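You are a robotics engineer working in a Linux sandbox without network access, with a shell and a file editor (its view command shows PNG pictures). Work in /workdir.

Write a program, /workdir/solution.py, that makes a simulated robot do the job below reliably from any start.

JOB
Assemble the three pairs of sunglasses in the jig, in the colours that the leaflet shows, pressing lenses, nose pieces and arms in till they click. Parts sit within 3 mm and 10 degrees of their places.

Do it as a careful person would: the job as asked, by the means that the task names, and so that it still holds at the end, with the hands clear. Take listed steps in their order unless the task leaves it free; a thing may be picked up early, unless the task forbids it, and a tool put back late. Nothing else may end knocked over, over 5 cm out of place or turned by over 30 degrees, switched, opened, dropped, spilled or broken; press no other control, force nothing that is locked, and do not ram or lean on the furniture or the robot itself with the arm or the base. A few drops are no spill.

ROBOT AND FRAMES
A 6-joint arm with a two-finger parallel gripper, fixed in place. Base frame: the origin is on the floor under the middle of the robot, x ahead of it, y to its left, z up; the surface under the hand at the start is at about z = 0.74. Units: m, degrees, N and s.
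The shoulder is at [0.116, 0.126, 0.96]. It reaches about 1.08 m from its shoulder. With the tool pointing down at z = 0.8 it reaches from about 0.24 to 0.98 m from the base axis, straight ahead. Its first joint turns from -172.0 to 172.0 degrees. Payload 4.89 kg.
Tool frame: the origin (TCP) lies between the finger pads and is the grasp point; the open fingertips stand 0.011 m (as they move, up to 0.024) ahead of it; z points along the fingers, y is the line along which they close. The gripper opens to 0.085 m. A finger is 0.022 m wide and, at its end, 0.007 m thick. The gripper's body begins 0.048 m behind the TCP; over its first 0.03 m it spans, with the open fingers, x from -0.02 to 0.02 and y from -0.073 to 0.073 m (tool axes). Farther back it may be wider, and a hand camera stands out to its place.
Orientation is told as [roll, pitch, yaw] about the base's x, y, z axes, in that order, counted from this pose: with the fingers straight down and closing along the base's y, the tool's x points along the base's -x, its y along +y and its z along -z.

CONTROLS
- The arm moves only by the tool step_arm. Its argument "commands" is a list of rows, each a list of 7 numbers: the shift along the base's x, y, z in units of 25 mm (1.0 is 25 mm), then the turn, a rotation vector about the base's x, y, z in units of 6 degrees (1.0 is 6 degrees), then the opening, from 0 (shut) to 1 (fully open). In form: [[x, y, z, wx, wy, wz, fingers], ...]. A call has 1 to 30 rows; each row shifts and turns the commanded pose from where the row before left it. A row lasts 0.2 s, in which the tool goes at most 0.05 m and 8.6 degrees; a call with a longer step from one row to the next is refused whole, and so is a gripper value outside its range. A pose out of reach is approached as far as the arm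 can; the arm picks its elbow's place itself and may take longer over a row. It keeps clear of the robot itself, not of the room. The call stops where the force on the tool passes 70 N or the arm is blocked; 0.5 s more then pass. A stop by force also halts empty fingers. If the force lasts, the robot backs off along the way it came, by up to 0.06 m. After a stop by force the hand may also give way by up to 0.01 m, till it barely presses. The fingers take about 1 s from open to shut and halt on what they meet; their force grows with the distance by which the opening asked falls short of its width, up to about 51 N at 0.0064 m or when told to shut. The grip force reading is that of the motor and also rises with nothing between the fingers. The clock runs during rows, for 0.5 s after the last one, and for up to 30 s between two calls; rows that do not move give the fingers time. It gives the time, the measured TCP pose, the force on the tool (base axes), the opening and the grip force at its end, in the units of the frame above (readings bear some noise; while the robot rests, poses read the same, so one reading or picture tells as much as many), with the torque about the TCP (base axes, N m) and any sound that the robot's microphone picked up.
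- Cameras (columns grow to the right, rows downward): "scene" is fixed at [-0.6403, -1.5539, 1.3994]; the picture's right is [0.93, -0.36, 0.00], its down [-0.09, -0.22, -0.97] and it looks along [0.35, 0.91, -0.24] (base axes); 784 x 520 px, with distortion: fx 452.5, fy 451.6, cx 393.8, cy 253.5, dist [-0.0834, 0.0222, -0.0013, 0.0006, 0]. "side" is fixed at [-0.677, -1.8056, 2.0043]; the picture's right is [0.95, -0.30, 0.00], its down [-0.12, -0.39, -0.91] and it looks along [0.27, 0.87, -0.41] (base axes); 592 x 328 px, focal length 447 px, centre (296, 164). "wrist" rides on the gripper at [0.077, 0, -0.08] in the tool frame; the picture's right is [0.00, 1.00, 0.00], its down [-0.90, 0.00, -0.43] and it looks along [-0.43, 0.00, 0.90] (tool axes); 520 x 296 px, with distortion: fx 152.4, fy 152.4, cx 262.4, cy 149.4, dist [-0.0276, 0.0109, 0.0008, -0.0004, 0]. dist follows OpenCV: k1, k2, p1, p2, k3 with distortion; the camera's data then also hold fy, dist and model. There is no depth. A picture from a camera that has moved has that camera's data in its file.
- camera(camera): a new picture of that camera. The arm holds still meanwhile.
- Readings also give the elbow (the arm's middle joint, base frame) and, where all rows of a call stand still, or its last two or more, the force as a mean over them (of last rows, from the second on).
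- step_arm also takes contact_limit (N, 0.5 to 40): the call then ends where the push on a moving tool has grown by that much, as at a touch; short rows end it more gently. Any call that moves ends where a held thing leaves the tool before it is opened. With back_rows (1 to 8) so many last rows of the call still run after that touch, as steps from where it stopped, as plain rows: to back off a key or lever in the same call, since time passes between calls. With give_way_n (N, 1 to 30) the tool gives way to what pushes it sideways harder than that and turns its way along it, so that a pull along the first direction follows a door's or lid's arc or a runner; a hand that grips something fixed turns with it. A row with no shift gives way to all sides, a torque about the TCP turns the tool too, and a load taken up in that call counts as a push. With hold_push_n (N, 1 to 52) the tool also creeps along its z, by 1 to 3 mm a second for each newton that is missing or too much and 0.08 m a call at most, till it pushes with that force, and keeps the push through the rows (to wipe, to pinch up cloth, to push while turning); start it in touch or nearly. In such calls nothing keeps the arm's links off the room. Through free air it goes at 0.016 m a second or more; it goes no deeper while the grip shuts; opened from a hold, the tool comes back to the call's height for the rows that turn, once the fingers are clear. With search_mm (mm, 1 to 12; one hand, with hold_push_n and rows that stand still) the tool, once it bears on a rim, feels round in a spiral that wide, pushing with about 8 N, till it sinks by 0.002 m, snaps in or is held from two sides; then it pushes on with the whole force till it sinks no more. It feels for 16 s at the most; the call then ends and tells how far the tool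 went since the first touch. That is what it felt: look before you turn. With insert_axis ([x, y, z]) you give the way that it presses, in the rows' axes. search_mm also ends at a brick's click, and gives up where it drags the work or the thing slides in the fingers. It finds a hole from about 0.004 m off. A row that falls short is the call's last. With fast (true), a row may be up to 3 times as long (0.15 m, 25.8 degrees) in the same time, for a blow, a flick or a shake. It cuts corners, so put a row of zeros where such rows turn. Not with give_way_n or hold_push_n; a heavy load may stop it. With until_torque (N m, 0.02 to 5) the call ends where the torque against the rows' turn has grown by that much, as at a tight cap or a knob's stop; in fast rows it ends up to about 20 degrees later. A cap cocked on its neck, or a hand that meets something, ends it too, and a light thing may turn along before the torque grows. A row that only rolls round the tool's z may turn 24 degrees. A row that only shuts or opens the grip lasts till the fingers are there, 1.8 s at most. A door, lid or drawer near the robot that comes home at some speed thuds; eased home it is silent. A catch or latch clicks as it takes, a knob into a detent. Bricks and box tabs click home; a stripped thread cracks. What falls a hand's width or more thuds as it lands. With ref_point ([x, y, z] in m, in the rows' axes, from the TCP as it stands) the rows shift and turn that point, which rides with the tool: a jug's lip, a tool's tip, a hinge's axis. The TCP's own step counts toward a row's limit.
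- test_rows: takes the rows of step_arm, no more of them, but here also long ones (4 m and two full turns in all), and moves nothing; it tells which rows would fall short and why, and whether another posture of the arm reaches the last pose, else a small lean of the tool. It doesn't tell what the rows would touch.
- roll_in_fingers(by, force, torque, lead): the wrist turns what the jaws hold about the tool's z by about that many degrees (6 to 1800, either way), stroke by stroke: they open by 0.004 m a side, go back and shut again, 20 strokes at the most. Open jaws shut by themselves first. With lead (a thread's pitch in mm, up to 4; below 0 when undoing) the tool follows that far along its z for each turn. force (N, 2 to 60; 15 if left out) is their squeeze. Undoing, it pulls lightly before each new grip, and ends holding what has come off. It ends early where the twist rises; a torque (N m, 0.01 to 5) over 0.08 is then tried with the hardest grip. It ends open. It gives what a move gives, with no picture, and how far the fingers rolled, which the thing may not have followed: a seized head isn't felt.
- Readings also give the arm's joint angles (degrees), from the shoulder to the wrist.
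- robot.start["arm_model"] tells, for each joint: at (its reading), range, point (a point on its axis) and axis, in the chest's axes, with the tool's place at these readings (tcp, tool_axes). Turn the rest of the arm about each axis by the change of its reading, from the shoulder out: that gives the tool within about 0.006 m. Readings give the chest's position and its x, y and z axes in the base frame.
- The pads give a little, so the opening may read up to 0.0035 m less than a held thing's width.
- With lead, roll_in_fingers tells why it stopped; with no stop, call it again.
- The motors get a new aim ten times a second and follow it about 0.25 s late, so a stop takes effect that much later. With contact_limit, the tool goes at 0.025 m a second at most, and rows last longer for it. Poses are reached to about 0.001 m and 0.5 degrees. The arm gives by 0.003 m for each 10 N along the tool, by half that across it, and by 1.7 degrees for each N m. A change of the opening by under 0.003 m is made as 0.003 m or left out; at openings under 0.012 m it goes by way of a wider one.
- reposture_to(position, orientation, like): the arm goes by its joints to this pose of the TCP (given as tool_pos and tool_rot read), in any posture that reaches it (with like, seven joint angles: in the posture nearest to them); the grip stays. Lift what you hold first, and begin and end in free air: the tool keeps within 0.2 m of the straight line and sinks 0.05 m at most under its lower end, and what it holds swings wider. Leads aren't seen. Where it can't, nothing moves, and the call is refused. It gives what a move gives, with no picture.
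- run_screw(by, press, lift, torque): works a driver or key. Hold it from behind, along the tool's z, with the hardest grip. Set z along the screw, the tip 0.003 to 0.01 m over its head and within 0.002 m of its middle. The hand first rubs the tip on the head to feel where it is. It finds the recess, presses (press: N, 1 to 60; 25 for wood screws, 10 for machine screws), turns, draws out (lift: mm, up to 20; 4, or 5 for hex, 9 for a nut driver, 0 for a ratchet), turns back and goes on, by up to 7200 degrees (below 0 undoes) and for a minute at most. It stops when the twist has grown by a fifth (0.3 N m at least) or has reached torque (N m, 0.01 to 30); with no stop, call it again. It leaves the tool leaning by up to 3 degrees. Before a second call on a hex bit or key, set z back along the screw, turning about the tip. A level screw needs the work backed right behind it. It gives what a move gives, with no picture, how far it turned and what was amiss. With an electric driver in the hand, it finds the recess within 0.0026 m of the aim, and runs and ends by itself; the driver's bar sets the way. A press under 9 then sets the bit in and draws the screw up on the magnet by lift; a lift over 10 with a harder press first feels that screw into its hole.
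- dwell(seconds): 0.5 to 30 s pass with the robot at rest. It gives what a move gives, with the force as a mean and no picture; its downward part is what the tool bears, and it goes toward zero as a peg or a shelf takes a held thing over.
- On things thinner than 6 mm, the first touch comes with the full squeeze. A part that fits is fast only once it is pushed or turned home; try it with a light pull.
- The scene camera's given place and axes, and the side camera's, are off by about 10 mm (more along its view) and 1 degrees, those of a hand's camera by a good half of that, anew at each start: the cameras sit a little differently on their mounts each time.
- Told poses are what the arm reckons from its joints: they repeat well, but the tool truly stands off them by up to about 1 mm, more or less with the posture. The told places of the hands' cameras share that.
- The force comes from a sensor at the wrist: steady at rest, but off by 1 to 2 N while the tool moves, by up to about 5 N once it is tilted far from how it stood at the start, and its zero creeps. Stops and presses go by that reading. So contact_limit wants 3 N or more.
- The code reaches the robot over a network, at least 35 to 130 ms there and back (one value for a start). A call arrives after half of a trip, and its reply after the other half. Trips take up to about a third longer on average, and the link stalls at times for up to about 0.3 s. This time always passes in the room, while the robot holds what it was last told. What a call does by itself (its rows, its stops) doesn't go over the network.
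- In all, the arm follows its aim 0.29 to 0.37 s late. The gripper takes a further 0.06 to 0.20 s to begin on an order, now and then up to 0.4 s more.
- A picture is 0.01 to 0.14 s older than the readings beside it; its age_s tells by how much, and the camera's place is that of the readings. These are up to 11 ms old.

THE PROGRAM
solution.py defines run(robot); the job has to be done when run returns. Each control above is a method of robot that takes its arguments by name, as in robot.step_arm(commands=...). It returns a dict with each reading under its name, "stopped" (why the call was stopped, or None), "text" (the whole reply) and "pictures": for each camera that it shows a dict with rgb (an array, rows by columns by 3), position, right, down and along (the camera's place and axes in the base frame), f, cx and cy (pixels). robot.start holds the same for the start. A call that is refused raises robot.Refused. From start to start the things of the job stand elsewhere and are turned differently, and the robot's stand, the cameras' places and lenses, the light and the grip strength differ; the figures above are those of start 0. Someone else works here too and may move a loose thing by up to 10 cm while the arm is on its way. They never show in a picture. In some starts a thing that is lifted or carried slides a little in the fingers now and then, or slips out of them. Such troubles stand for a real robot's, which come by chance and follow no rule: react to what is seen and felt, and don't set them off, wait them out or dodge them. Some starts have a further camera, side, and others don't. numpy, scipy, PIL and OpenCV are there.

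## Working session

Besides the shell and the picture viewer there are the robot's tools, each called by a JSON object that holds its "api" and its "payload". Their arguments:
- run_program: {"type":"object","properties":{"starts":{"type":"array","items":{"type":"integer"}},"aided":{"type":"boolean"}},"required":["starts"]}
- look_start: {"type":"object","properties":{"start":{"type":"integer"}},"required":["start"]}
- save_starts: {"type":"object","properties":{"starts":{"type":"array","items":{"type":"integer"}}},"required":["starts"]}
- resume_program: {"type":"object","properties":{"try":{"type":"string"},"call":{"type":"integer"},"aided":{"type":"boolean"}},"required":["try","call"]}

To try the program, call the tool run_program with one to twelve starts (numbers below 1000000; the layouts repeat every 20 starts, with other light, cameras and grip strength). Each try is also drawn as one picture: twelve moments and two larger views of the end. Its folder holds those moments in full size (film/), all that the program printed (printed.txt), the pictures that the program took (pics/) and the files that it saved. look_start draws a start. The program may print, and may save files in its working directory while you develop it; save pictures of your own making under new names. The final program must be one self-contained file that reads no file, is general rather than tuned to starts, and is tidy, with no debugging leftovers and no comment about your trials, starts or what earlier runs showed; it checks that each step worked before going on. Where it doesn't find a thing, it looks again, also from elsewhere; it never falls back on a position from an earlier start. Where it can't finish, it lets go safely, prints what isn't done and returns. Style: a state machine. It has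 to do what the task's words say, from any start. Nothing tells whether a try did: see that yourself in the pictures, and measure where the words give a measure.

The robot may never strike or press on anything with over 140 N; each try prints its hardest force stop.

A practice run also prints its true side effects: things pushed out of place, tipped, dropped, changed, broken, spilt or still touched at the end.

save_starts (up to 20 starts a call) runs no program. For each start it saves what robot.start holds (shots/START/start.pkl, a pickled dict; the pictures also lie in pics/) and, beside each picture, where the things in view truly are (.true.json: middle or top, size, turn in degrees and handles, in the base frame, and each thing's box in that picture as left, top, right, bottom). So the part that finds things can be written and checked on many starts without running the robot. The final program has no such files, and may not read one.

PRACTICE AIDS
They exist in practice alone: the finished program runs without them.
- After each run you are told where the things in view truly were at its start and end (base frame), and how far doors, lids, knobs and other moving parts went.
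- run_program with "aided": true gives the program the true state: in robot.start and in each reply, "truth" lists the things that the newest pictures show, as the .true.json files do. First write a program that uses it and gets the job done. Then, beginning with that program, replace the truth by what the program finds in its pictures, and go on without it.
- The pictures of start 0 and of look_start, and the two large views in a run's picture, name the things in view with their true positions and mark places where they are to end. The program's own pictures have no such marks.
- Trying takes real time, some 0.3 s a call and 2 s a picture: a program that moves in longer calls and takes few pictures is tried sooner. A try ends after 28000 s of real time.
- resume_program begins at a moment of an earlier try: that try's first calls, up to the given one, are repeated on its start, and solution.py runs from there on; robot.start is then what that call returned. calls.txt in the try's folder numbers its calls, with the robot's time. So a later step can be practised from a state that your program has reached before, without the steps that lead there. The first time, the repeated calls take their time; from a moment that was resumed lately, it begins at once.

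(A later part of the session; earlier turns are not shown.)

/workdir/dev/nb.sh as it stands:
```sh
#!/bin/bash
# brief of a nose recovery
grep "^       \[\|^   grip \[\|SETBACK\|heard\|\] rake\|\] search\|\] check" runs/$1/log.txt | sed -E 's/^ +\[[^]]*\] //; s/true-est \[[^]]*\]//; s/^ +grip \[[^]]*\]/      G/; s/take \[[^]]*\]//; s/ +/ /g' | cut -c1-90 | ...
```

```bash
cd /workdir && dev/nb.sh 045_start43 | head -30
```

```text
 ;[934s c594] search nose piece of pair 3
q0.78 [729.8 -80.7 758.6] y-80.5 t0.1 | y99.0 t180 
q0.73 [601.1 -68.8 761.5] y-163.2 t89.9 | y-140.0 t87 
q0.40 [533.6 -87.2 763.7] y-101.8 t0.6 | y-103.0 t0
q0.78 [730. -80.7 758.5] y-80.5 t0.3 | y99.0 t180
q0.64 [601. -68.6 761.5] y-164.5 t89.9 | y-140.0 t87
q0.49 [534.1 -86.7 754.8] y-102.9 t0.7 | y-103.0 t0
q0.77 [730. -80.5 759. ] y-80.3 t0.1 | y99.0 t180 ; G y-90.0 t0.0 12.4 23.4 14.1 False False y9.7 t0.1
q0.62 [533.7 -86.4 754.8] y-101.7 t0.7 | y-103.0 t0 ; G y-0.0 t0.0 25.2 33.2 20.0 False False y-101.7 t0.7
q0.64 [600.7 -68.6 761.6] y-165.8 t90.0 | y-140.0 t87 ; G y180.0 t32.0 25.2 35.2 0.0 False False y14.2 t58.0
q0.77 [632. 150.1 748.9] y-89.6 t0.1 | y90.0 t180 ; G y-180.0 t58.0 25.2 35.2 0.0 False False y90.4 t58.0
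q0.75 [504.3 156.8 739.8] y0.0 t0.1 | y0.0 t0 ; G y90.0 t0.0 12.4 23.4 11.1 True False y90.0 t0.1 ; !! heard: snap [696. -70.5 782. ] y-0.6 t0.4 [-1. 1. 18.7] 12.4 ;[1246s c747] check nose piece of pair 3
q0.68 [622.6 243.2 739.5] y177.5 t0.1 | y177.0 t0 ; G y90.0 t0.0 12.4 23.4 11.1 True False y-92.5 t0.1 ; SETBACK it doesn't lie in its seat
q0.63 [613.8 -69.6 756.1] y-97.2 t0.1 | y-97.0 t4 ; G y90.0 t0.0 12.4 23.4 11.1 False False y-7.2 t0.1
q0.70 [511.6 149.5 739.8] y-90.6 t0.1 | y-90.0 t0 ; G y90.0 t0.0 12.4 23.4 11.1 True False y-0.6 t0.1 ; !! heard: snap [613.3 -70.1 787.7] y-0.1 t0.6 [-0.8 0.2 23.9] 0.0 ;[1451s c879] check nose piece of pair 2
q0.74 [612.4 142.7 740. ] y179.8 t0.1 | y-180.0 t0 ; G y90.0 t0.0 12.4 23.4 11.1 True False y-90.2 t0.1 ; !! heard: snap [530.7 -69.7 787.7] y0.5 t0.1 [-1.8 1.6 18.1] 0.0 ;[1586s c980] check nose piece of pair 1
```

{"api": "resume_program", "payload": {"try": "040_start46", "call": 642, "aided": true}}

```text
start 46: the program ran to its end; ended at 1516 s after 299 calls; force stops 0; side effects: none; picture: runs/046_start46/film.png
truly, at the start (base frame, m): black frame middle [0.655, 0.101, 0.747], turned -124.0 degrees; red frame middle [0.511, 0.16, 0.747], turned 112.0 degrees; white frame middle [0.719, 0.293, 0.747], turned 77.0 degrees; green lens middle [0.543, -0.314, 0.756], turned -85.0 degrees; green lens middle [0.607, -0.399, 0.763], turned -100.0 degrees; brown lens middle [0.515, -0.388, 0.763], turned -90.0 degrees; brown lens middle [0.685, -0.313, 0.763], turned -98.0 degrees; blue lens middle [0.6, -0.323, 0.763], turned -90.0 degrees; blue lens middle [0.686, -0.391, 0.763], turned -87.0 degrees; nose piece middle [0.561, 0.358, 0.745], turned 18.0 degrees; nose piece middle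 [0.65, 0.263, 0.745], turned -170.0 degrees; nose piece middle [0.581, 0.268, 0.745], turned 55.0 degrees; black arm middle [0.66, -0.511, 0.814], turned 0.0 degrees; black arm middle [0.54, -0.511, 0.814], turned 0.0 degrees; red arm middle [0.5, -0.511, 0.814], turned 0.0 degrees; red arm middle [0.62, -0.511, 0.814], turned 0.0 degrees
truly, at the end (base frame, m): black frame middle [0.691, -0.12, 0.757], turned -90.0 degrees; red frame middle [0.605, -0.12, 0.757], turned -90.0 degrees; white frame middle [0.521, -0.121, 0.757], turned -90.0 degrees; green lens middle [0.691, -0.086, 0.754], turned -91.0 degrees; green lens middle [0.691, -0.154, 0.754], turned -90.0 degrees; brown lens middle [0.605, -0.086, 0.754], turned -89.0 degrees; brown lens middle [0.606, -0.154, 0.754], turned -87.0 degrees; blue lens middle [0.521, -0.155, 0.754], turned -90.0 degrees; blue lens middle [0.521, -0.087, 0.754], turned -92.0 degrees; nose piece middle [0.524, -0.121, 0.76], turned -90.0 degrees; nose piece middle [0.694, -0.12, 0.76], turned -89.0 degrees; nose piece middle [0.608, -0.12, 0.76], turned -89.0 degrees; black arm middle [0.66, -0.511, 0.814], turned 0.0 degrees; black arm middle [0.54, -0.511, 0.814], turned 0.0 degrees; red arm middle [0.5, -0.511, 0.814], turned 0.0 degrees; red arm middle [0.62, -0.511, 0.814], turned 0.0 degrees
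Not done: black arm of pair 3, black arm of pair 3, red arm of pair 2, red arm of pair 2, white arm of pair 1, white arm of pair 1
```

{"api": "resume_program", "payload": {"try": "040_start47", "call": 781, "aided": true}}

```text
start 47: the program ran to its end; ended at 2880 s after 831 calls; force stops 0; side effects: none; picture: runs/047_start47/film.png
truly, at the start (base frame, m): black frame middle [0.877, -0.033, 0.747], turned -101.0 degrees; red frame middle [0.571, 0.501, 0.747], turned -176.0 degrees; white frame middle [0.834, 0.217, 0.747], turned -9.0 degrees; green lens middle [0.596, -0.21, 0.749], turned -91.0 degrees; green lens middle [0.649, -0.293, 0.763], turned -102.0 degrees; brown lens middle [0.572, -0.282, 0.763], turned -106.0 degrees; brown lens middle [0.713, -0.215, 0.758], turned -89.0 degrees; blue lens middle [0.65, -0.222, 0.763], turned -90.0 degrees; blue lens middle [0.735, -0.288, 0.763], turned -90.0 degrees; nose piece middle [0.644, 0.143, 0.745], turned 55.0 degrees; nose piece middle [0.558, 0.246, 0.745], turned -16.0 degrees; nose piece middle [0.755, 0.32, 0.745], turned 56.0 degrees; black arm middle [0.71, -0.411, 0.814], turned 0.0 degrees; black arm middle [0.59, -0.411, 0.814], turned 0.0 degrees; red arm middle [0.55, -0.411, 0.814], turned 0.0 degrees; red arm middle [0.67, -0.411, 0.814], turned 0.0 degrees
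truly, at the end (base frame, m): black frame middle [0.739, -0.02, 0.757], turned -90.0 degrees; red frame middle [0.654, -0.02, 0.757], turned -90.0 degrees; white frame middle [0.569, -0.02, 0.757], turned -90.0 degrees; green lens middle [0.739, -0.054, 0.754], turned -89.0 degrees; green lens middle [0.739, 0.014, 0.754], turned -91.0 degrees; brown lens middle [0.654, 0.014, 0.754], turned -88.0 degrees; brown lens middle [0.654, -0.054, 0.754], turned -90.0 degrees; blue lens middle [0.569, -0.054, 0.754], turned -89.0 degrees; blue lens middle [0.569, 0.014, 0.754], turned -90.0 degrees; nose piece middle [0.572, -0.02, 0.76], turned -90.0 degrees; nose piece middle [0.742, -0.02, 0.76], turned -90.0 degrees; nose piece middle [0.657, -0.02, 0.76], turned -89.0 degrees; black arm middle [0.71, -0.411, 0.814], turned 0.0 degrees; black arm middle [0.59, -0.411, 0.814], turned 0.0 degrees; red arm middle [0.55, -0.411, 0.814], turned 0.0 degrees; red arm middle [0.67, -0.411, 0.814], turned 0.0 degrees
nose piece of pair 3: it is not to be found
2635s review nose piece of pair 2: it doesn't lie in its seat
Not done: black arm of pair 3, black arm of pair 3, red arm of pair 2, red arm of pair 2, white arm of pair 1, white arm of pair 1
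```

{"api": "resume_program", "payload": {"try": "040_start42", "call": 608, "aided": true}}

```text
start 42: the program ran to its end; ended at 1336 s after 273 calls; force stops 0; side effects: none; picture: runs/048_start42/film.png
truly, at the start (base frame, m): black frame middle [0.628, 0.308, 0.747], turned 70.0 degrees; red frame middle [0.541, 0.155, 0.747], turned -34.0 degrees; white frame middle [0.984, 0.244, 0.747], turned -95.0 degrees; green lens middle [0.609, -0.26, 0.762], turned -94.0 degrees; green lens middle [0.7, -0.337, 0.763], turned -90.0 degrees; brown lens middle [0.615, -0.327, 0.763], turned -85.0 degrees; brown lens middle [0.783, -0.26, 0.763], turned -86.0 degrees; blue lens middle [0.691, -0.264, 0.763], turned -98.0 degrees; blue lens middle [0.781, -0.34, 0.763], turned -93.0 degrees; nose piece middle [0.549, 0.062, 0.745], turned 158.0 degrees; nose piece middle [0.644, 0.138, 0.745], turned -162.0 degrees; nose piece middle [0.829, 0.073, 0.745], turned 83.0 degrees; black arm middle [0.76, -0.461, 0.814], turned 0.0 degrees; black arm middle [0.64, -0.461, 0.814], turned 0.0 degrees; red arm middle [0.6, -0.461, 0.814], turned 0.0 degrees; red arm middle [0.72, -0.461, 0.814], turned 0.0 degrees
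truly, at the end (base frame, m): black frame middle [0.789, -0.07, 0.757], turned -90.0 degrees; red frame middle [0.705, -0.069, 0.757], turned -90.0 degrees; white frame middle [0.621, -0.07, 0.757], turned -90.0 degrees; green lens middle [0.789, -0.104, 0.754], turned -89.0 degrees; green lens middle [0.789, -0.036, 0.754], turned -88.0 degrees; brown lens middle [0.705, -0.035, 0.754], turned -89.0 degrees; brown lens middle [0.705, -0.103, 0.754], turned -89.0 degrees; blue lens middle [0.621, -0.104, 0.754], turned -89.0 degrees; blue lens middle [0.62, -0.036, 0.754], turned -90.0 degrees; nose piece middle [0.792, -0.07, 0.76], turned -93.0 degrees; nose piece middle [0.623, -0.07, 0.76], turned -88.0 degrees; nose piece middle [0.708, -0.069, 0.76], turned -90.0 degrees; black arm middle [0.76, -0.461, 0.814], turned 0.0 degrees; black arm middle [0.64, -0.461, 0.814], turned 0.0 degrees; red arm middle [0.6, -0.461, 0.814], turned 0.0 degrees; red arm middle [0.72, -0.461, 0.814], turned 0.0 degrees
Not done: black arm of pair 3, black arm of pair 3, red arm of pair 2, red arm of pair 2, white arm of pair 1, white arm of pair 1
```

```bash
cd /workdir && for r in 046_start46 047_start47 048_start42; do dev/nb.sh $r | sed -E 's/ ; !! heard: snap.*/ SNAP/' | head -24; done
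```

```text
 ;[980s c642] search nose piece of pair 3
q0.83 [ 526. -129.8 755.4] y-109.4 t0.1 | y-109.0 t1 
q0.76 [ 638.4 -136.3 761.2] y-108.0 t17.3 | y75.0 t160
q0.60 [ 526.1 -129.7 755.5] y-109.5 t0.1 | y-109.0 t1
q0.60 [ 638.6 -136. 761.1] y-107.9 t17.1 | y75.0 t160
q0.69 [ 708.2 -114.5 758.8] y-83.3 t32.5 | y-84.0 t33
q0.77 [ 708. -114.5 758.9] y-83.4 t32.4 | y-84.0 t33
q0.76 [ 525.9 -129.8 755.3] y-109.7 t0.1 | y-109.0 t1 ; G y-0.0 t0.0 25.2 33.2 20.0 False False y-109.7 t0.1
q0.80 [ 708.2 -114.6 758.7] y-82.8 t32.3 | y-84.0 t33 ; G y-0.0 t0.0 25.2 33.2 22.5 False False y-82.8 t32.3
q0.59 [ 638.5 -135.8 761.3] y-107.8 t17.2 | y75.0 t160 ; G y-90.0 t0.0 12.4 17.4 16.1 False False y-15.2 t17.2
q0.77 [626. 106.8 740.4] y0.4 t0.0 | y0.0 t0 ; G y90.0 t0.0 12.4 23.4 11.1 True False y90.4 t0.0 SNAP
q0.79 [506.7 106.5 740.3] y-1.1 t0.1 | y-1.0 t0 ; G y90.0 t0.0 12.4 23.4 11.1 True False y88.9 t0.1 SNAP
q0.75 [635.2 199.8 749.3] y-90.5 t0.1 | y90.0 t180 ; G y-180.0 t58.0 25.2 35.2 0.0 False False y89.5 t58.0
q0.83 [610. 91.3 740.3] y-180.0 t0.1 | y-180.0 t0 ; G y90.0 t0.0 12.4 23.4 11.1 True False y-90.0 t0.1 SNAP
 ;[1222s c781] search nose piece of pair 3
q0.65 [740.3 -16.3 755.1] y-101.7 t0.1 | y-100.0 t1
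q0.72 [740.9 -16.1 754.9] y-101.0 t0.1 | y-100.0 t1
q0.47 [655.3 -14.8 757.3] y-100.6 t69.2 | y-129.0 t70
q0.46 [655.2 -15.3 757.5] y-101.9 t68.9 | y-129.0 t70
q0.41 [766.3 -38.3 760.2] y1.5 t78.4 | y-100.0 t1
q0.44 [378.9 281.5 746.4] y-176.0 t90.0 | y-100.0 t1
q0.40 [ 642.2 -129.9 746.3] y179.0 t86.2 | y-129.0 t70 ;[2045s c1157] search nose piece of pair 3
q0.65 [740.6 -15.7 755.1] y-102.0 t0.1 | y-100.0 t1 
q0.48 [638.4 -18.2 765.6] y81.8 t74.7 | y-129.0 t70
q0.67 [740.8 -16. 754.9] y-100.5 t0.1 | y-100.0 t1
q0.37 [582. -11.7 757.3] y-105.5 t14.4 | y-106.0 t28
q0.40 [656.2 -13.9 758.1] y-104.5 t85.3 | y-129.0 t70
q0.41 [655.3 -15.4 757.5] y-101.7 t66.3 | y-129.0 t70
q0.36 [642.6 -65.2 761.2] y179.8 t89.8 | y-129.0 t70
q0.38 [580.1 -13.2 757.8] y-106.7 t29.0 | y-106.0 t28
q0.38 [580.1 -13.3 757.9] y-103.9 t29.0 | y-106.0 t28
q0.73 [740.7 -15.9 755.2] y-100.8 t0.0 | y-100.0 t1 ; G y90.0 t0.0 12.4 23.4 11.1 False False y-10.8 t0.0
q0.43 [580.1 -13.2 757.8] y-106.2 t28.9 | y-106.0 t28 ; G y180.0 t0.0 25.2 33.2 22.5 False False y73.8 t28.9
q0.48 [655.1 -15.2 757.3] y-100.9 t66.3 | y-129.0 t70 ; G y90.0 t65.8 9.0 23.0 8.3 False False y-10.9 t11.7
q0.70 [682.1 199.9 740. ] y-89.8 t0.1 | y-89.0 t0 ; G y90.0 t0.0 12.4 23.4 11.1 True False y0.2 t0.1 SNAP
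q0.66 [554.6 194.2 740. ] y-179.7 t0.1 | y-180.0 t0 ; G y90.0 t0.0 12.4 23.4 11.1 True False y-89.7 t0.1 ; SETBACK it doesn't lie in its seat
q0.57 [663.7 -19.6 756.1] y-94.4 t0.1 | y-95.0 t4 ; G y90.0 t0.0 12.4 23.4 11.1 False False y-4.4 t0.1
q0.66 [681.5 199.7 739.9] y-90.5 t0.0 | y-90.0 t0 ; G y90.0 t0.0 12.4 23.4 11.1 True False y-0.5 t0.0 SNAP
 ;[898s c608] search nose piece of pair 3
q0.86 [816.1 -57.5 752. ] y-85.3 t20.2 | y-87.0 t21 
q0.85 [648.1 -52.1 754.6] y-24.2 t81.5 | y-25.0 t87 
q0.75 [617.6 -79.4 754.9] y-70.7 t0.0 | y-70.0 t0
q0.83 [816.7 -57.5 751.6] y-83.5 t18.3 | y-87.0 t21
q0.73 [648.1 -51.9 755.6] y-25.4 t89.6 | y-25.0 t87
q0.70 [617.8 -79.5 754.7] y-70.1 t0.1 | y-70.0 t0
q0.79 [617.7 -79.4 754.9] y-70.8 t0.0 | y-70.0 t0 ; G y90.0 t0.0 12.4 23.4 11.1 False False y19.2 t0.0
q0.82 [816.7 -57.4 752.1] y-82.5 t18.5 | y-87.0 t21 ; G y-0.0 t0.0 25.2 33.2 22.5 False False y-82.5 t18.5
q0.76 [647.9 -51.9 755.5] y-25.0 t89.2 | y-25.0 t87 ; G y90.0 t89.2 9.0 23.0 11.3 False False y65.0 t0.1
q0.78 [731.5 151.6 739.5] y-89.8 t0.1 | y-90.0 t0 ; G y90.0 t0.0 12.4 23.4 11.1 True False y0.2 t0.1 SNAP
q0.82 [604. 158.5 739.4] y-1.1 t0.1 | y-1.0 t0 ; G y90.0 t0.0 12.4 23.4 11.1 True False y88.9 t0.1 SNAP
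q0.76 [730.6 255.8 739.5] y-89.4 t0.0 | y-89.0 t0 ; G y90.0 t0.0 12.4 23.4 11.1 True False y0.6 t0.0 SNAP
```

```bash
cd /workdir && ls && wc -l src/*.py && cat dev/mk.sh && cat dev/dbg.py && cat dev/x4.py dev/drop.py
```

```text
dev
lay.py
pics
runs
set
shots
solution.py
src
start0
v
  101 src/00_head.py
  230 src/10_shapes.py
  315 src/20_vision.py
   60 src/25_fixtures.py
   36 src/27_leaflet.py
  154 src/30_hand.py
  381 src/40_kinds.py
  247 src/50_bench.py
  517 src/60_machine.py
 2041 total
#!/bin/bash
# mk.sh [extra files]: builds solution.py from src plus extras
cd /workdir
python - "$@" <<'P'
import glob,sys
parts=[open(f).read().strip('\n') for f in sorted(glob.glob('src/*.py'))+sys.argv[1:]]
open('solution.py','w').write('\n\n\n'.join(parts)+'\n')
P
python -c "import solution" && wc -l solution.py


# ======== development hooks
import pickle as _pk, time as _time
np.set_printoptions(precision=1, suppress=True, linewidth=170)
_LOG = None
_SHOTS = []
def log(*a):
    global _LOG
    if _LOG is None: _LOG = open('log.txt', 'w')
    print(*a, file=_LOG, flush=True)
def desc(T): return f"{T[:3,3]} y{yaw_of(T):.1f} t{tilt_of(T):.1f}"
def _view(self, tag=''):
    import sys
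    r = self.robot.camera(camera="wrist"); pic = r["pictures"]["wrist"]; self.listen(r); 'heard' in r['text'] and log('   !! camera', re.findall("heard:.*", r["text"]))
    tag = tag or '/'.join(sys._getframe(k).f_code.co_name for k in (3, 2, 1))
    self.truth = r.get('truth')
    with open(f'shots{len(_SHOTS) // 50:02d}.pk', 'ab') as f:
        _pk.dump(dict(tag=tag, pic=pic, p=self.pose[:3, 3] / 1000, R=self.pose[:3, :3], opening=self.opening / 1000, truth=self.truth, corr=self.correction), f)
    _SHOTS.append(tag)
    v = View(pic, self.pose, self.opening, self.correction); v.n = len(_SHOTS) - 1
    return v
Hand.view = _view
import sys as _sys
_A = [None]
def _tr(pose, name):
    T = [t for t in (getattr(_A[0].hand, 'truth', None) or []) if name in t['name']]
    if not T: return ''
    c = apply(pose, {'nose': [0, -7, 4.5], 'frame': [0, 0, 6.5], 'arm': [8.4, 68.3, 0]}.get(name, [0, 0, 0]))
    t = min(T, key=lambda t: np.linalg.norm(np.array(t['centre']) * 1000 - c))
    return f"| true-est {np.array(t['centre']) * 1000 - c} y{t['yaw']} t{t['tilt']}"
_NAMES = {id(FRAME): 'frame', id(LENS): 'lens', id(NOSE): 'nose', id(ARM): 'arm', id(LOCATORS): 'loc'}
_fit = fit
def fit(solid, guess, views, *a, **k):
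    s = _fit(solid, guess, views, *a, **k); who = _sys._getframe(1).f_code.co_name
    if who in ('pick', 'sight_held', 'align', 'press', 'check', '<genexpr>', 'review', 'sight_frame'):
        n = _NAMES.get(id(solid), 'arm'); U = inverse(UPRIGHT) if n == 'arm' else np.eye(4)
        log(f"   fit {who} {n} #{views[-1].n} q{s.quality:.2f} {desc(s.pose @ U)} d{(s.pose - guess)[:3, 3]} r{turn_between(guess, s.pose)}", _tr(s.pose, n))
    return s
def _wrap(cls, name, after):
    f = getattr(cls, name)
    def g(self, *a, **k):
        r = f(self, *a, **k); after(self, r, *a); return r
    setattr(cls, name, g)
def _miss():
    A = _A[0]
    if not A.task or A.seat is None: return ''
    goal = A.frame_pose() @ A.seat
    return f"miss {((A.hand.pose @ (A.held if A.held is not None else shift(z=23.9))) - goal)[:3, 3]}"
_wrap(Hand, 'feel', lambda h, r, *a: log('   feel', r, desc(h.pose), h.force, _miss()))
_wrap(Hand, 'push', lambda h, r, *a: log('   push', a, r, desc(h.pose), 'peak', h.peak, _miss(), setattr(h, 'peak', np.zeros(3)) or ''))
_wrap(Hand, 'grip', lambda h, r, *a: h.squeeze > 3 and log(f'   grip {h.asked:.1f} -> {h.opening:.1f} {h.squeeze}N', desc(h.pose), h.force))
def _read(h, r, reply):
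    h.t = reply['t']; h.calls = getattr(h, 'calls', -1) + 1
    if h.force[2] > getattr(h, 'peak', -np.ones(3) * 99)[2]: h.peak = h.force
    for l in reply['text'].split('\n'):
        if l.startswith('heard') or (l.startswith('stopped') and "row's line" not in l): log('   !!', l[:90], desc(h.pose), h.force, h.opening)
_wrap(Hand, 'read', _read)
_wrap(Bench, 'look_for', lambda b, r, kind, spot, span, *a: log(f'   look #{len(_SHOTS) - 1}', kind.name, spot, span, *[f"\n      {p.colour()} {p.shade * 10} q{p.quality:.2f} {desc(p.pose)} {_tr(p.pose, kind.name.split()[0])}" for p in r]))
class _Count:
    def __init__(self, robot): self.r, self.n = robot, 0
    def __getattr__(self, k):
        a = getattr(self.r, k)
        if k not in ('step_arm', 'camera', 'test_rows', 'dwell'): return a
        def g(**kw):
            self.n += 1; return a(**kw)
        return g
RESUME, MAXFAIL, MAXT = None, 20, 3500
def _dump(A, state):
    b, h = A.bench, A.hand
    ix = lambda l, x: None if x is None or x not in l else l.index(x)
    d = dict(call=A.robot.n, state=state.__name__,
             bench={k: v for k, v in vars(b).items() if k not in ('hand', 'parts')},
             hand={k: getattr(h, k) for k in ('aim', 'asked', 'mount', 'correction', 'clicked')},
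             parts=[dict(vars(p), kind=KINDS.index(p.kind)) for p in b.parts], tasks=[dict(vars(t), kind=KINDS.index(t.kind), fitted=None) for t in A.tasks],
             frames={k: ix(b.parts, p) for k, p in A.frames.items()}, part=ix(b.parts, A.part), task=ix(A.tasks, A.task), grip=A.grip and vars(A.grip),
             own={k: v for k, v in vars(A).items() if v is None or isinstance(v, (np.ndarray, int, float, bool, np.generic))})
    with open('states.pk', 'ab') as f: _pk.dump(d, f)
def _restore(A, run, call):
    with open(f'/workdir/runs/{run}/states.pk', 'rb') as f:
        d = _pk.load(f)
        while d['call'] != call: d = _pk.load(f)
    vars(A).update(d['own']); vars(A.bench).update(d['bench']); vars(A.hand).update(d['hand'])
    P = A.bench.parts = [_part(p) for p in d['parts']]
    A.tasks = [Task(**dict(t, kind=KINDS[t['kind']], fitted=_fitted(t, P, A.bench))) for t in d['tasks']]
    A.frames = {k: P[i] for k, i in d['frames'].items()}
    A.part = None if d['part'] is None else P[d['part']]; A.task = None if d['task'] is None else A.tasks[d['task']]
    A.grip = d['grip'] and Grip(**d['grip']); A.robot.n = call
    return getattr(A, d['state'])
def _begin(self):
    _A[0] = self
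    self.robot = self.hand.robot = _Count(self.robot)
    return _restore(self, *RESUME) if RESUME else self.survey
def _run(self, state=None, until=None):
    state = state or _begin(self)
    while state:
        if self.hand.t > MAXT: break
        if until and state.__name__ in until: return state
        t0 = _time.process_time(); log(f"[{self.hand.t:.0f}s c{self.robot.n}] {state.__name__} {self.task or ''}"); _dump(self, state)
        try:
            was = state; state = state()
            if was == self.plan and state == self.pick: g = self.grip; log('   grip', desc(g.tool), g.width, g.opening, round(g.cost, 1), g.direct, g.grounded, 'take', desc(self.part.pose @ g.tool))
            if was == self.review: g = self.frame_pose() @ self.seat; log('   lies', f'#{len(_SHOTS) - 1}', (self.part.pose - g)[:2, 3], round(wrapped(yaw_of(self.part.pose) - yaw_of(g)), 1), _tr(self.part.pose, self.part.kind.name.split()[0]))
            if was == self.take_stock: log('   edge', self.bench.left_edge - self.bench.jig[1, 3], desc(self.bench.leaflet), desc(self.bench.board), desc(self.bench.jig))
        except (Setback, self.robot.Refused) as trouble:
            print(f"{self.hand.t:.0f}s {state.__name__} {self.task or 'getting ready'}: {str(trouble)[:70]}"); log('   SETBACK', trouble)
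            self.failed, state = state, self.finish if state == self.recover else self.recover
            _A.append(1)
            if len(_A) > MAXFAIL: break
        if _time.process_time() - t0 > 8: log('   cpu', round(_time.process_time() - t0))
    _pk.dump(dict(jig=self.bench.jig, leaflet=self.bench.leaflet, board=self.bench.board, rack=self.bench.rack, corr=self.hand.correction, grey=self.bench.grey), open('bench.pk', 'wb'))
    self.hand.view('end')
Assembly.run = _run
def _part(p):
    p = dict(p, kind=KINDS[p['kind']])
    if 'colour' in p: p['shade'] = np.array(p['kind'].palette.get(p.pop('colour'), (1, 1, 1)))
    p.pop('sure', 0)
    return Part(**p)
def _fitted(t, P, b):
    return min((p for p in P if p.kind is KINDS[t['kind']]), key=lambda p: apart(p.pose, b.jig @ NESTS[t['nest']] @ t['seat'])) if t['done'] else None
SEED, DROP = 1, {'lens': 0.45, 'frame': 0.25, 'nose piece': 0.25, 'arm': 0.05}
# drops a carried part at a random moment, at most once for each task
MAXFAIL, MAXT = 40, 7000
_rng = []; _dropped = set(); _rows = Hand.rows_along
def _rows2(self, poses):
    rows, A = _rows(self, poses), _A[0]
    if not _rng: _rng.append(np.random.default_rng(int(abs(self.pose[:3, 3]).sum() * 10) + SEED))
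    names = [_sys._getframe(k).f_code.co_name for k in range(1, 7)]
    if 'carry' in names and A.task not in _dropped and A.grip.direct and apart(poses[0], poses[-1]) > 60:
        _dropped.add(A.task)
        if _rng[0].random() < DROP.get(A.task.kind.name, 0):
            k = max(0, int(_rng[0].integers(len(rows))) - 1); log('   DROP', k, len(rows), desc(poses[k]))
            for r in rows[k:]: r[6] = (self.opening + 9) / 85
            self.cut = poses[min(k + 3, len(poses) - 1)]
            return rows[:k + 3]
    return rows
Hand.rows_along = _rows2
_glide = Hand.glide
def _glide2(self, goal, stride=40.0):
    self.cut = None; _glide(self, goal, stride)
    if self.cut is not None:
        self.aim = self.cut; self.asked = self.opening; raise Setback('DROPPED')
Hand.glide = _glide2
```

```bash
cd /workdir && cat src/00_head.py src/10_shapes.py
```

```text
"""Assembles three pairs of sunglasses in a jig, in the colours that the leaflet shows.

Lengths are in millimetres, angles in degrees and forces in newtons. A pose is a 4 x 4 matrix
in the robot's base frame. Everything is found with the wrist camera, by fitting the outlines
of simple solids to the edges in its pictures. The state machine is the class Assembly.
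"""
import contextlib
import copy
import functools
import itertools
import re
from dataclasses import dataclass, field

import cv2
import numpy as np
from scipy import ndimage
from scipy.optimize import linprog
from scipy.spatial.distance import cdist
from scipy.spatial.transform import Rotation


class Setback(Exception):
    """A step did not work out; the state machine decides how to go on."""


class NoRoom(Setback):
    """A move was not begun, as the hand would not get through."""


# ---------------------------------------------------------------- poses

def shift(x=0.0, y=0.0, z=0.0):
    pose = np.eye(4)
    pose[:3, 3] = x, y, z
    return pose


def turn(x=0.0, y=0.0, z=0.0):
    """The turn by a rotation vector."""
    pose = np.eye(4)
    pose[:3, :3] = cv2.Rodrigues(np.radians([x, y, z]))[0]
    return pose


def moved(pose, change):
    """The pose shifted and turned by six numbers, in its own axes."""
    return pose @ shift(*change[:3]) @ turn(*change[3:6])


def inverse(pose):
    return np.linalg.inv(pose)


def apply(pose, points):
    return np.asarray(points, float) @ pose[:3, :3].T + pose[:3, 3]


def place_of(pose):
    return pose[:3, 3].copy()


def placed(pose, place):
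    """The same orientation at another place."""
    return shift(*(place - pose[:3, 3])) @ pose


def at_height(pose, z):
    return shift(z=z - pose[2, 3]) @ pose


def yaw_of(pose):
    return np.degrees(np.arctan2(-pose[0, 1], pose[1, 1]))


def tilt_of(pose):
    return np.degrees(np.arccos(min(1.0, abs(pose[2, 2]))))


def turn_between(start, end):
    """The rotation vector, in base axes, that leads from one orientation to the other."""
    return Rotation.from_matrix(end[:3, :3] @ start[:3, :3].T).as_rotvec(degrees=True)


def apart(one, other):
    """The level distance between two poses."""
    return np.linalg.norm(one[:2, 3] - other[:2, 3])


def wrapped(angle, period=360.0):
    return (angle + period / 2) % period - period / 2


def unit(vectors):
    return vectors / (np.linalg.norm(vectors, axis=-1, keepdims=True) + 1e-9)


def downward(x, y, z, yaw=0.0, pitch=0.0):
    """A tool pose with the fingers down; a negative pitch swings them away from the camera."""
    return shift(x, y, z) @ turn(z=yaw) @ turn(y=180 + pitch)


# ---------------------------------------------------------------- shapes of the parts

def rectangle(x0, x1, y0, y1):
    return np.array([[x0, y0], [x1, y0], [x1, y1], [x0, y1]], float)


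def oval(half_x, half_y, x=0.0, y=0.0, power=2.0):
    angle = np.linspace(0, 2 * np.pi, 72, endpoint=False)
    cos, sin = np.cos(angle), np.sin(angle)
    radius = (abs(cos / half_x) ** power + abs(sin / half_y) ** power) ** (-1 / power)
    return np.c_[x + radius * cos, y + radius * sin]


def along_outline(outline, spacing):
    """Evenly spaced points on a closed outline, and its direction at each."""
    sides = np.roll(outline, -1, axis=0) - outline
    ends = np.cumsum(np.linalg.norm(sides, axis=1))
    way = np.arange(spacing / 2, ends[-1], spacing)
    side = np.searchsorted(ends, way)
    direction = unit(sides)[side]
    return outline[side] + sides[side] - direction * (ends[side] - way)[:, None], direction


class Solid:
    """A part made of upright prisms that stand on z = floor.

    Each layer is (outline, height). Later layers replace earlier ones, so height 0 cuts a hole.
    With crisp_top, the edges of the top face show even where they lie before the part itself.
    """

    RAY_STEPS = np.r_[np.arange(0.1, 2, 0.2), np.arange(2, 8, 0.6), np.arange(8, 40, 1.5)]

    def __init__(self, layers, spacing, floor=0.0, cell=0.1, crisp_top=False):
        corners = np.vstack([outline for outline, _ in layers])
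        self.origin, self.cell, self.floor = corners.min(0) - 1, cell, floor
        self.radius = np.linalg.norm(corners, axis=1).max()
        self.face = floor + layers[0][1]
        self.middle = np.r_[corners.min(0) + corners.max(0), floor + self.face] / 2
        columns, rows = ((corners.max(0) + 1 - self.origin) / cell).astype(int)
        self.heights = np.zeros((rows, columns), np.float32)
        for outline, height in layers:
            cells = np.round((outline - self.origin) / cell).astype(np.int32)
            cv2.fillPoly(self.heights, [cells], float(height))
        points, directions = [], []
        for outline, _ in layers:
            xy, direction = along_outline(outline, spacing)
            across = direction[:, ::-1] * [3 * cell, -3 * cell]
            low, high = np.sort([self.height_at(xy + across), self.height_at(xy - across)], axis=0)
            for level in (low, high):
                points.append(np.c_[xy, floor + level][high > low])
                directions.append(np.c_[direction, 0 * level][high > low])
        self.points, self.directions = np.vstack(points), np.vstack(directions)
        self.crisp = crisp_top & (self.points[:, 2] > self.points[:, 2].max() - 0.1)
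        every = int(spacing / cell)
        inner = ndimage.minimum_filter(self.heights, int(1.6 / cell))[::every, ::every]
        self.body = np.c_[self.origin + np.argwhere(inner)[:, ::-1] * every * cell,
                          floor + inner[inner > 0] / 2]

    def beyond(self, y):
        """The same solid, with only what lies beyond a y showing."""
        part, kept = copy.copy(self), self.points[:, 1] > y
        part.points, part.directions = self.points[kept], self.directions[kept]
        part.crisp, part.body = self.crisp[kept], self.body[self.body[:, 1] > y]
        return part

    def rolled(self, angle):
        """The change of pose that turns it about the y through its middle."""
        return shift(*self.middle) @ turn(y=angle) @ shift(*-self.middle)

    def height_at(self, xy):
        cells = np.round((xy - self.origin) / self.cell).astype(int)
        rows, columns = self.heights.shape
        return self.heights[cells[..., 1].clip(0, rows - 1), cells[..., 0].clip(0, columns - 1)]

    def contains(self, points):
        level = points[..., 2] - self.floor
        return (level > 0) & (level < self.height_at(points[..., :2]))

    def blocks(self, starts, rays):
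        """Whether each ray, leaving its start, runs through the solid."""
        return self.contains(starts[:, None] + rays[:, None] * self.RAY_STEPS[:, None]).any(1)

    def on_outline(self, rays):
        """Which of the edge points lie on the solid's outline as seen along their rays."""
        across = unit(np.cross(rays, self.directions)) * 3 * self.cell
        one, other = (self.blocks(side, rays) | self.blocks(side, -rays)
                      for side in (self.points + across, self.points - across))
        return one != other

    def edges_from(self, eye):
        """The edge points, with their directions, that stand out as seen from the eye."""
        rays = unit(eye - self.points)
        shown = self.on_outline(rays) | (self.crisp & (rays[:, 2] > 0.3))
        return self.points[shown], self.directions[shown]

    @functools.cache
    def plan(self, roll):
        """Its edges as seen from above, around its middle, when it is rolled about its y."""
        points, directions = self.edges_from(apply(turn(y=-roll), [0, 0, 1e5]))
        return apply(turn(y=roll), points - self.middle), apply(turn(y=roll), directions)


class NoseShape(Solid):
    """A ring with two pads, which point along -y; the origin lies under the ring's hole.

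    It is small and may lie any way up, so all its creases and the shades of its faces count.
    """

    ALL_ROUND = [way for way in itertools.product((-1, 0, 1), repeat=3) if any(way)]

    def __init__(self):
        under, over = self.section(2.7, -20.2, 2.8), self.section(4.0, -19.4, 2.1)
        super().__init__(under, 0.8)
        top, shares = Solid(over, 0.8), np.linspace(0.05, 0.95, 11)
        ends = [np.vstack([left[:3], right[:3], ring[:37:6]])
                for (ring, _), (left, _), (right, _), _ in (under, over)]
        ribs = np.array([[*low + share * (high - low), share * NOSE_HIGH]
                         for low, high in zip(*ends) for share in shares])
        lower, upper = self.points[:, 2] == 0, top.points[:, 2] > 0
        self.points = np.vstack([self.points[lower], top.points[upper], ribs])
        self.directions = np.vstack([self.directions[lower], top.directions[upper],
                                     0 * ribs + [0, 0, 1]])
        self.crisp = (self.directions[:, 2] == 0) | (self.points[:, 1] < -1)
        grid = self.middle + 0.4 * np.stack(np.mgrid[-18:19, -35:36, -14:15], -1)
        inside = self.contains(grid)
        inward = np.stack(np.gradient(ndimage.gaussian_filter(1.0 * inside, 1.2)), -1)
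        skin = ndimage.binary_dilation(inside) & ~inside
        self.skin, self.normals = grid[skin][::5], -unit(inward[skin][::5])
        self.openness = np.array([self.exposure(way) for way in self.ALL_ROUND]).T

    def section(self, gap, end, hole):
        return [(oval(5.9, 5.9), NOSE_HIGH),
                *((rectangle(side * gap, side * 6.3, end, -4), NOSE_HIGH) for side in SIDES),
                (oval(hole, hole), 0)]

    def contains(self, points):
        """The pads are thicker and the hole is wider at the bottom; that tells which way is up."""
        x, y, z = np.moveaxis(points, -1, 0)
        ring = (np.hypot(x, y) < 5.9) & (np.hypot(x, y) > np.maximum(2.1, 2.8 - z / 2))
        pads = (abs(x) < 6.3) & (abs(x) > 2.7 + z / 7) & (y < -4) & (y > z / 11 - 20.2)
        return (ring | pads) & (z > 0) & (z < NOSE_HIGH)

    def bearing(self, eye):
        return tuple(np.round(5 * unit(eye - self.middle)))

    @functools.cache
    def exposure(self, way):
        """How squarely each point of its skin lies open to a direction."""
        ray = unit(np.array(way))
        return np.maximum(self.normals @ ray, 0) * ~self.blocks(self.skin, ray[None])

    def shades(self, up):
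        """How much light from above reaches each point of its skin."""
        return self.openness @ np.maximum(unit(np.array(self.ALL_ROUND)) @ up + 0.5, 0)

    @functools.cache
    def edges_along(self, way):
        rays = unit(np.array([way]))
        creases = self.crisp & ~self.blocks(self.points + 5 * self.cell * rays, rays)
        shown = (self.on_outline(rays) | creases) & (abs(self.directions @ rays[0]) < 0.75)
        return self.points[shown], self.directions[shown]

    def edges_from(self, eye):
        return self.edges_along(self.bearing(eye))


class Edge:
    """A single straight edge, which can be fitted like a solid."""

    def __init__(self, start, end):
        self.points = np.linspace(start, end, 7)

    def edges_from(self, eye):
        return self.points, unit(np.gradient(self.points, axis=0))


SIDES = (-1, 1)
TABLE_ABOUT = 740.0
LENS_POWER = 3.0            # lenses and rims are superellipses
LENS_LONG, LENS_SHORT = 50.0, 38.0
LENS_EDGE, LENS_UNDER, LENS_OVER = 1.3, 1.3, 1.4    # edge thickness; faces from its middle
RIM_X, RIM_TOP, LEDGE_TOP, LENS_SEAT = 34.0, 4.5, 1.8, 3.6
PEG_Y, PEG_TOP, PEG_WIDTH = 10.0, 10.5, 4.0
SOCKET_X, SOCKET_Y, SOCKET_TOP, SOCKET_FLOOR = 67.0, 8.0, 12.9, 4.3
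NOSE_WIDTH, NOSE_LONG, NOSE_HIGH = 12.4, 25.2, 9.0
ARM_THICK, ARM_LONG = 4.0, 136.5
PLATE_TOP, BOARD_TOP, POST_TOP, RACK_TOP, SLOT_FLOOR = 10.0, 8.0, 22.0, 40.0, 5.0

# A frame lies on its front; x runs from lens to lens, y towards the brow.
FRAME = Solid([(rectangle(-9, 9, 5, 15), RIM_TOP), (oval(2, 2, 0, PEG_Y), PEG_TOP)]
              + [layer for side in SIDES for layer in (
                  (oval(29.5, 23.5, side * RIM_X, power=LENS_POWER), RIM_TOP),
                  (oval(25.5, 19.5, side * RIM_X, power=LENS_POWER), LEDGE_TOP),
                  (oval(22.6, 16.6, side * RIM_X, power=LENS_POWER), 0),
                  (rectangle(-5, 5, -7, 7) + [side * SOCKET_X, SOCKET_Y], SOCKET_TOP))], 2.0)
LENS_OUTLINE = oval(LENS_LONG / 2, LENS_SHORT / 2, power=LENS_POWER)
LENS = Solid([(LENS_OUTLINE, LENS_EDGE)], 1.5, floor=-LENS_EDGE / 2)
LENS_FACE = Solid([(LENS_OUTLINE, 0.2)], 1.5, floor=LENS_EDGE / 2 - 0.2)    # what shows its tint
NOSE = NoseShape()
# An arm's origin is the end of its tenon; y runs along it and its hook bends towards x.
ARM = Solid([(np.array([[4, 0], [4, 8.5], [6, 8.5], [3.6, 100.6], [12.7, 122.8], [22.6, ARM_LONG],
                        [15.6, ARM_LONG], [3.5, 122.8], [-3.6, 100.6], [-6, 8.5], [-4, 8.5],
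                        [-4, 0]]), ARM_THICK)], 1.5, floor=-ARM_THICK / 2)
RACKED_ARM, ARM_HOOK = ARM.beyond(RACK_TOP), ARM.beyond(108)
SHOULDERS = [Edge((side * 6, 8.5, -0.6), (side * 6, 8.5, 0.6)) for side in SIDES]
UPRIGHT = turn(z=-90) @ turn(x=90)      # stands an arm up, its hook towards -y

# The fixtures' origins lie on the table, under their middles; x runs along them.
PLATE = Solid([(rectangle(-124, 124, -89, 89), PLATE_TOP)], 4.0, cell=0.4)
NESTS = [shift(x, 0, PLATE_TOP) @ turn(z=-90) for x in (-85, 0, 85)]
LOCATORS = Solid([(outline + nest[:2, 3], height)
                  for nest in NESTS for side in SIDES
                  for chamfer, height in ((0, 1.7), (2, 3.8))
                  for outline in (rectangle(24.2 + chamfer, 29.4, side * 26, side * 42),
                                  rectangle(-24.2 - chamfer, -29.4, side * 26, side * 42),
                                  rectangle(0, 16, side * (72.4 + chamfer), side * 77.6))],
                 2.0, floor=PLATE_TOP)
BOARD = Solid([(rectangle(-114, 114, -69.5, 69.5), BOARD_TOP)], 4.0, cell=0.4)
POST = Solid([(oval(12, 12), POST_TOP)], 1.5, floor=-POST_TOP)
POST_ROWS = (32.5, -32.5)
POSTS = [shift(x, y, POST_TOP) for y in POST_ROWS for x in (-85, 0, 85)]
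RACK = Solid([(rectangle(-115.3, 115.3, -16.1, 16.1), RACK_TOP)], 4.0, cell=0.4)
FULL_RACK = Solid([(rectangle(-128, 128, -8, 8), SLOT_FLOOR + ARM_LONG)], 4.0, cell=0.4)
SLOTS = [shift(x, 0, SLOT_FLOOR) @ turn(z=yaw) @ UPRIGHT
         for x in range(-100, 101, 40) for yaw in (0, 180)]

# The leaflet's origin is its middle; x runs up the page and y to the reader's left.
LEAFLET = Solid([(rectangle(-147, 147, -210, 210), 0.5)], 6.0, floor=-0.5, cell=0.5, crisp_top=True)
STAND = Solid([(rectangle(-152, 150, -212, 212), 150)], 6.0, floor=-147, cell=0.5)
ON_STAND = shift(z=5.5) @ turn(y=-60) @ shift(x=147)
```

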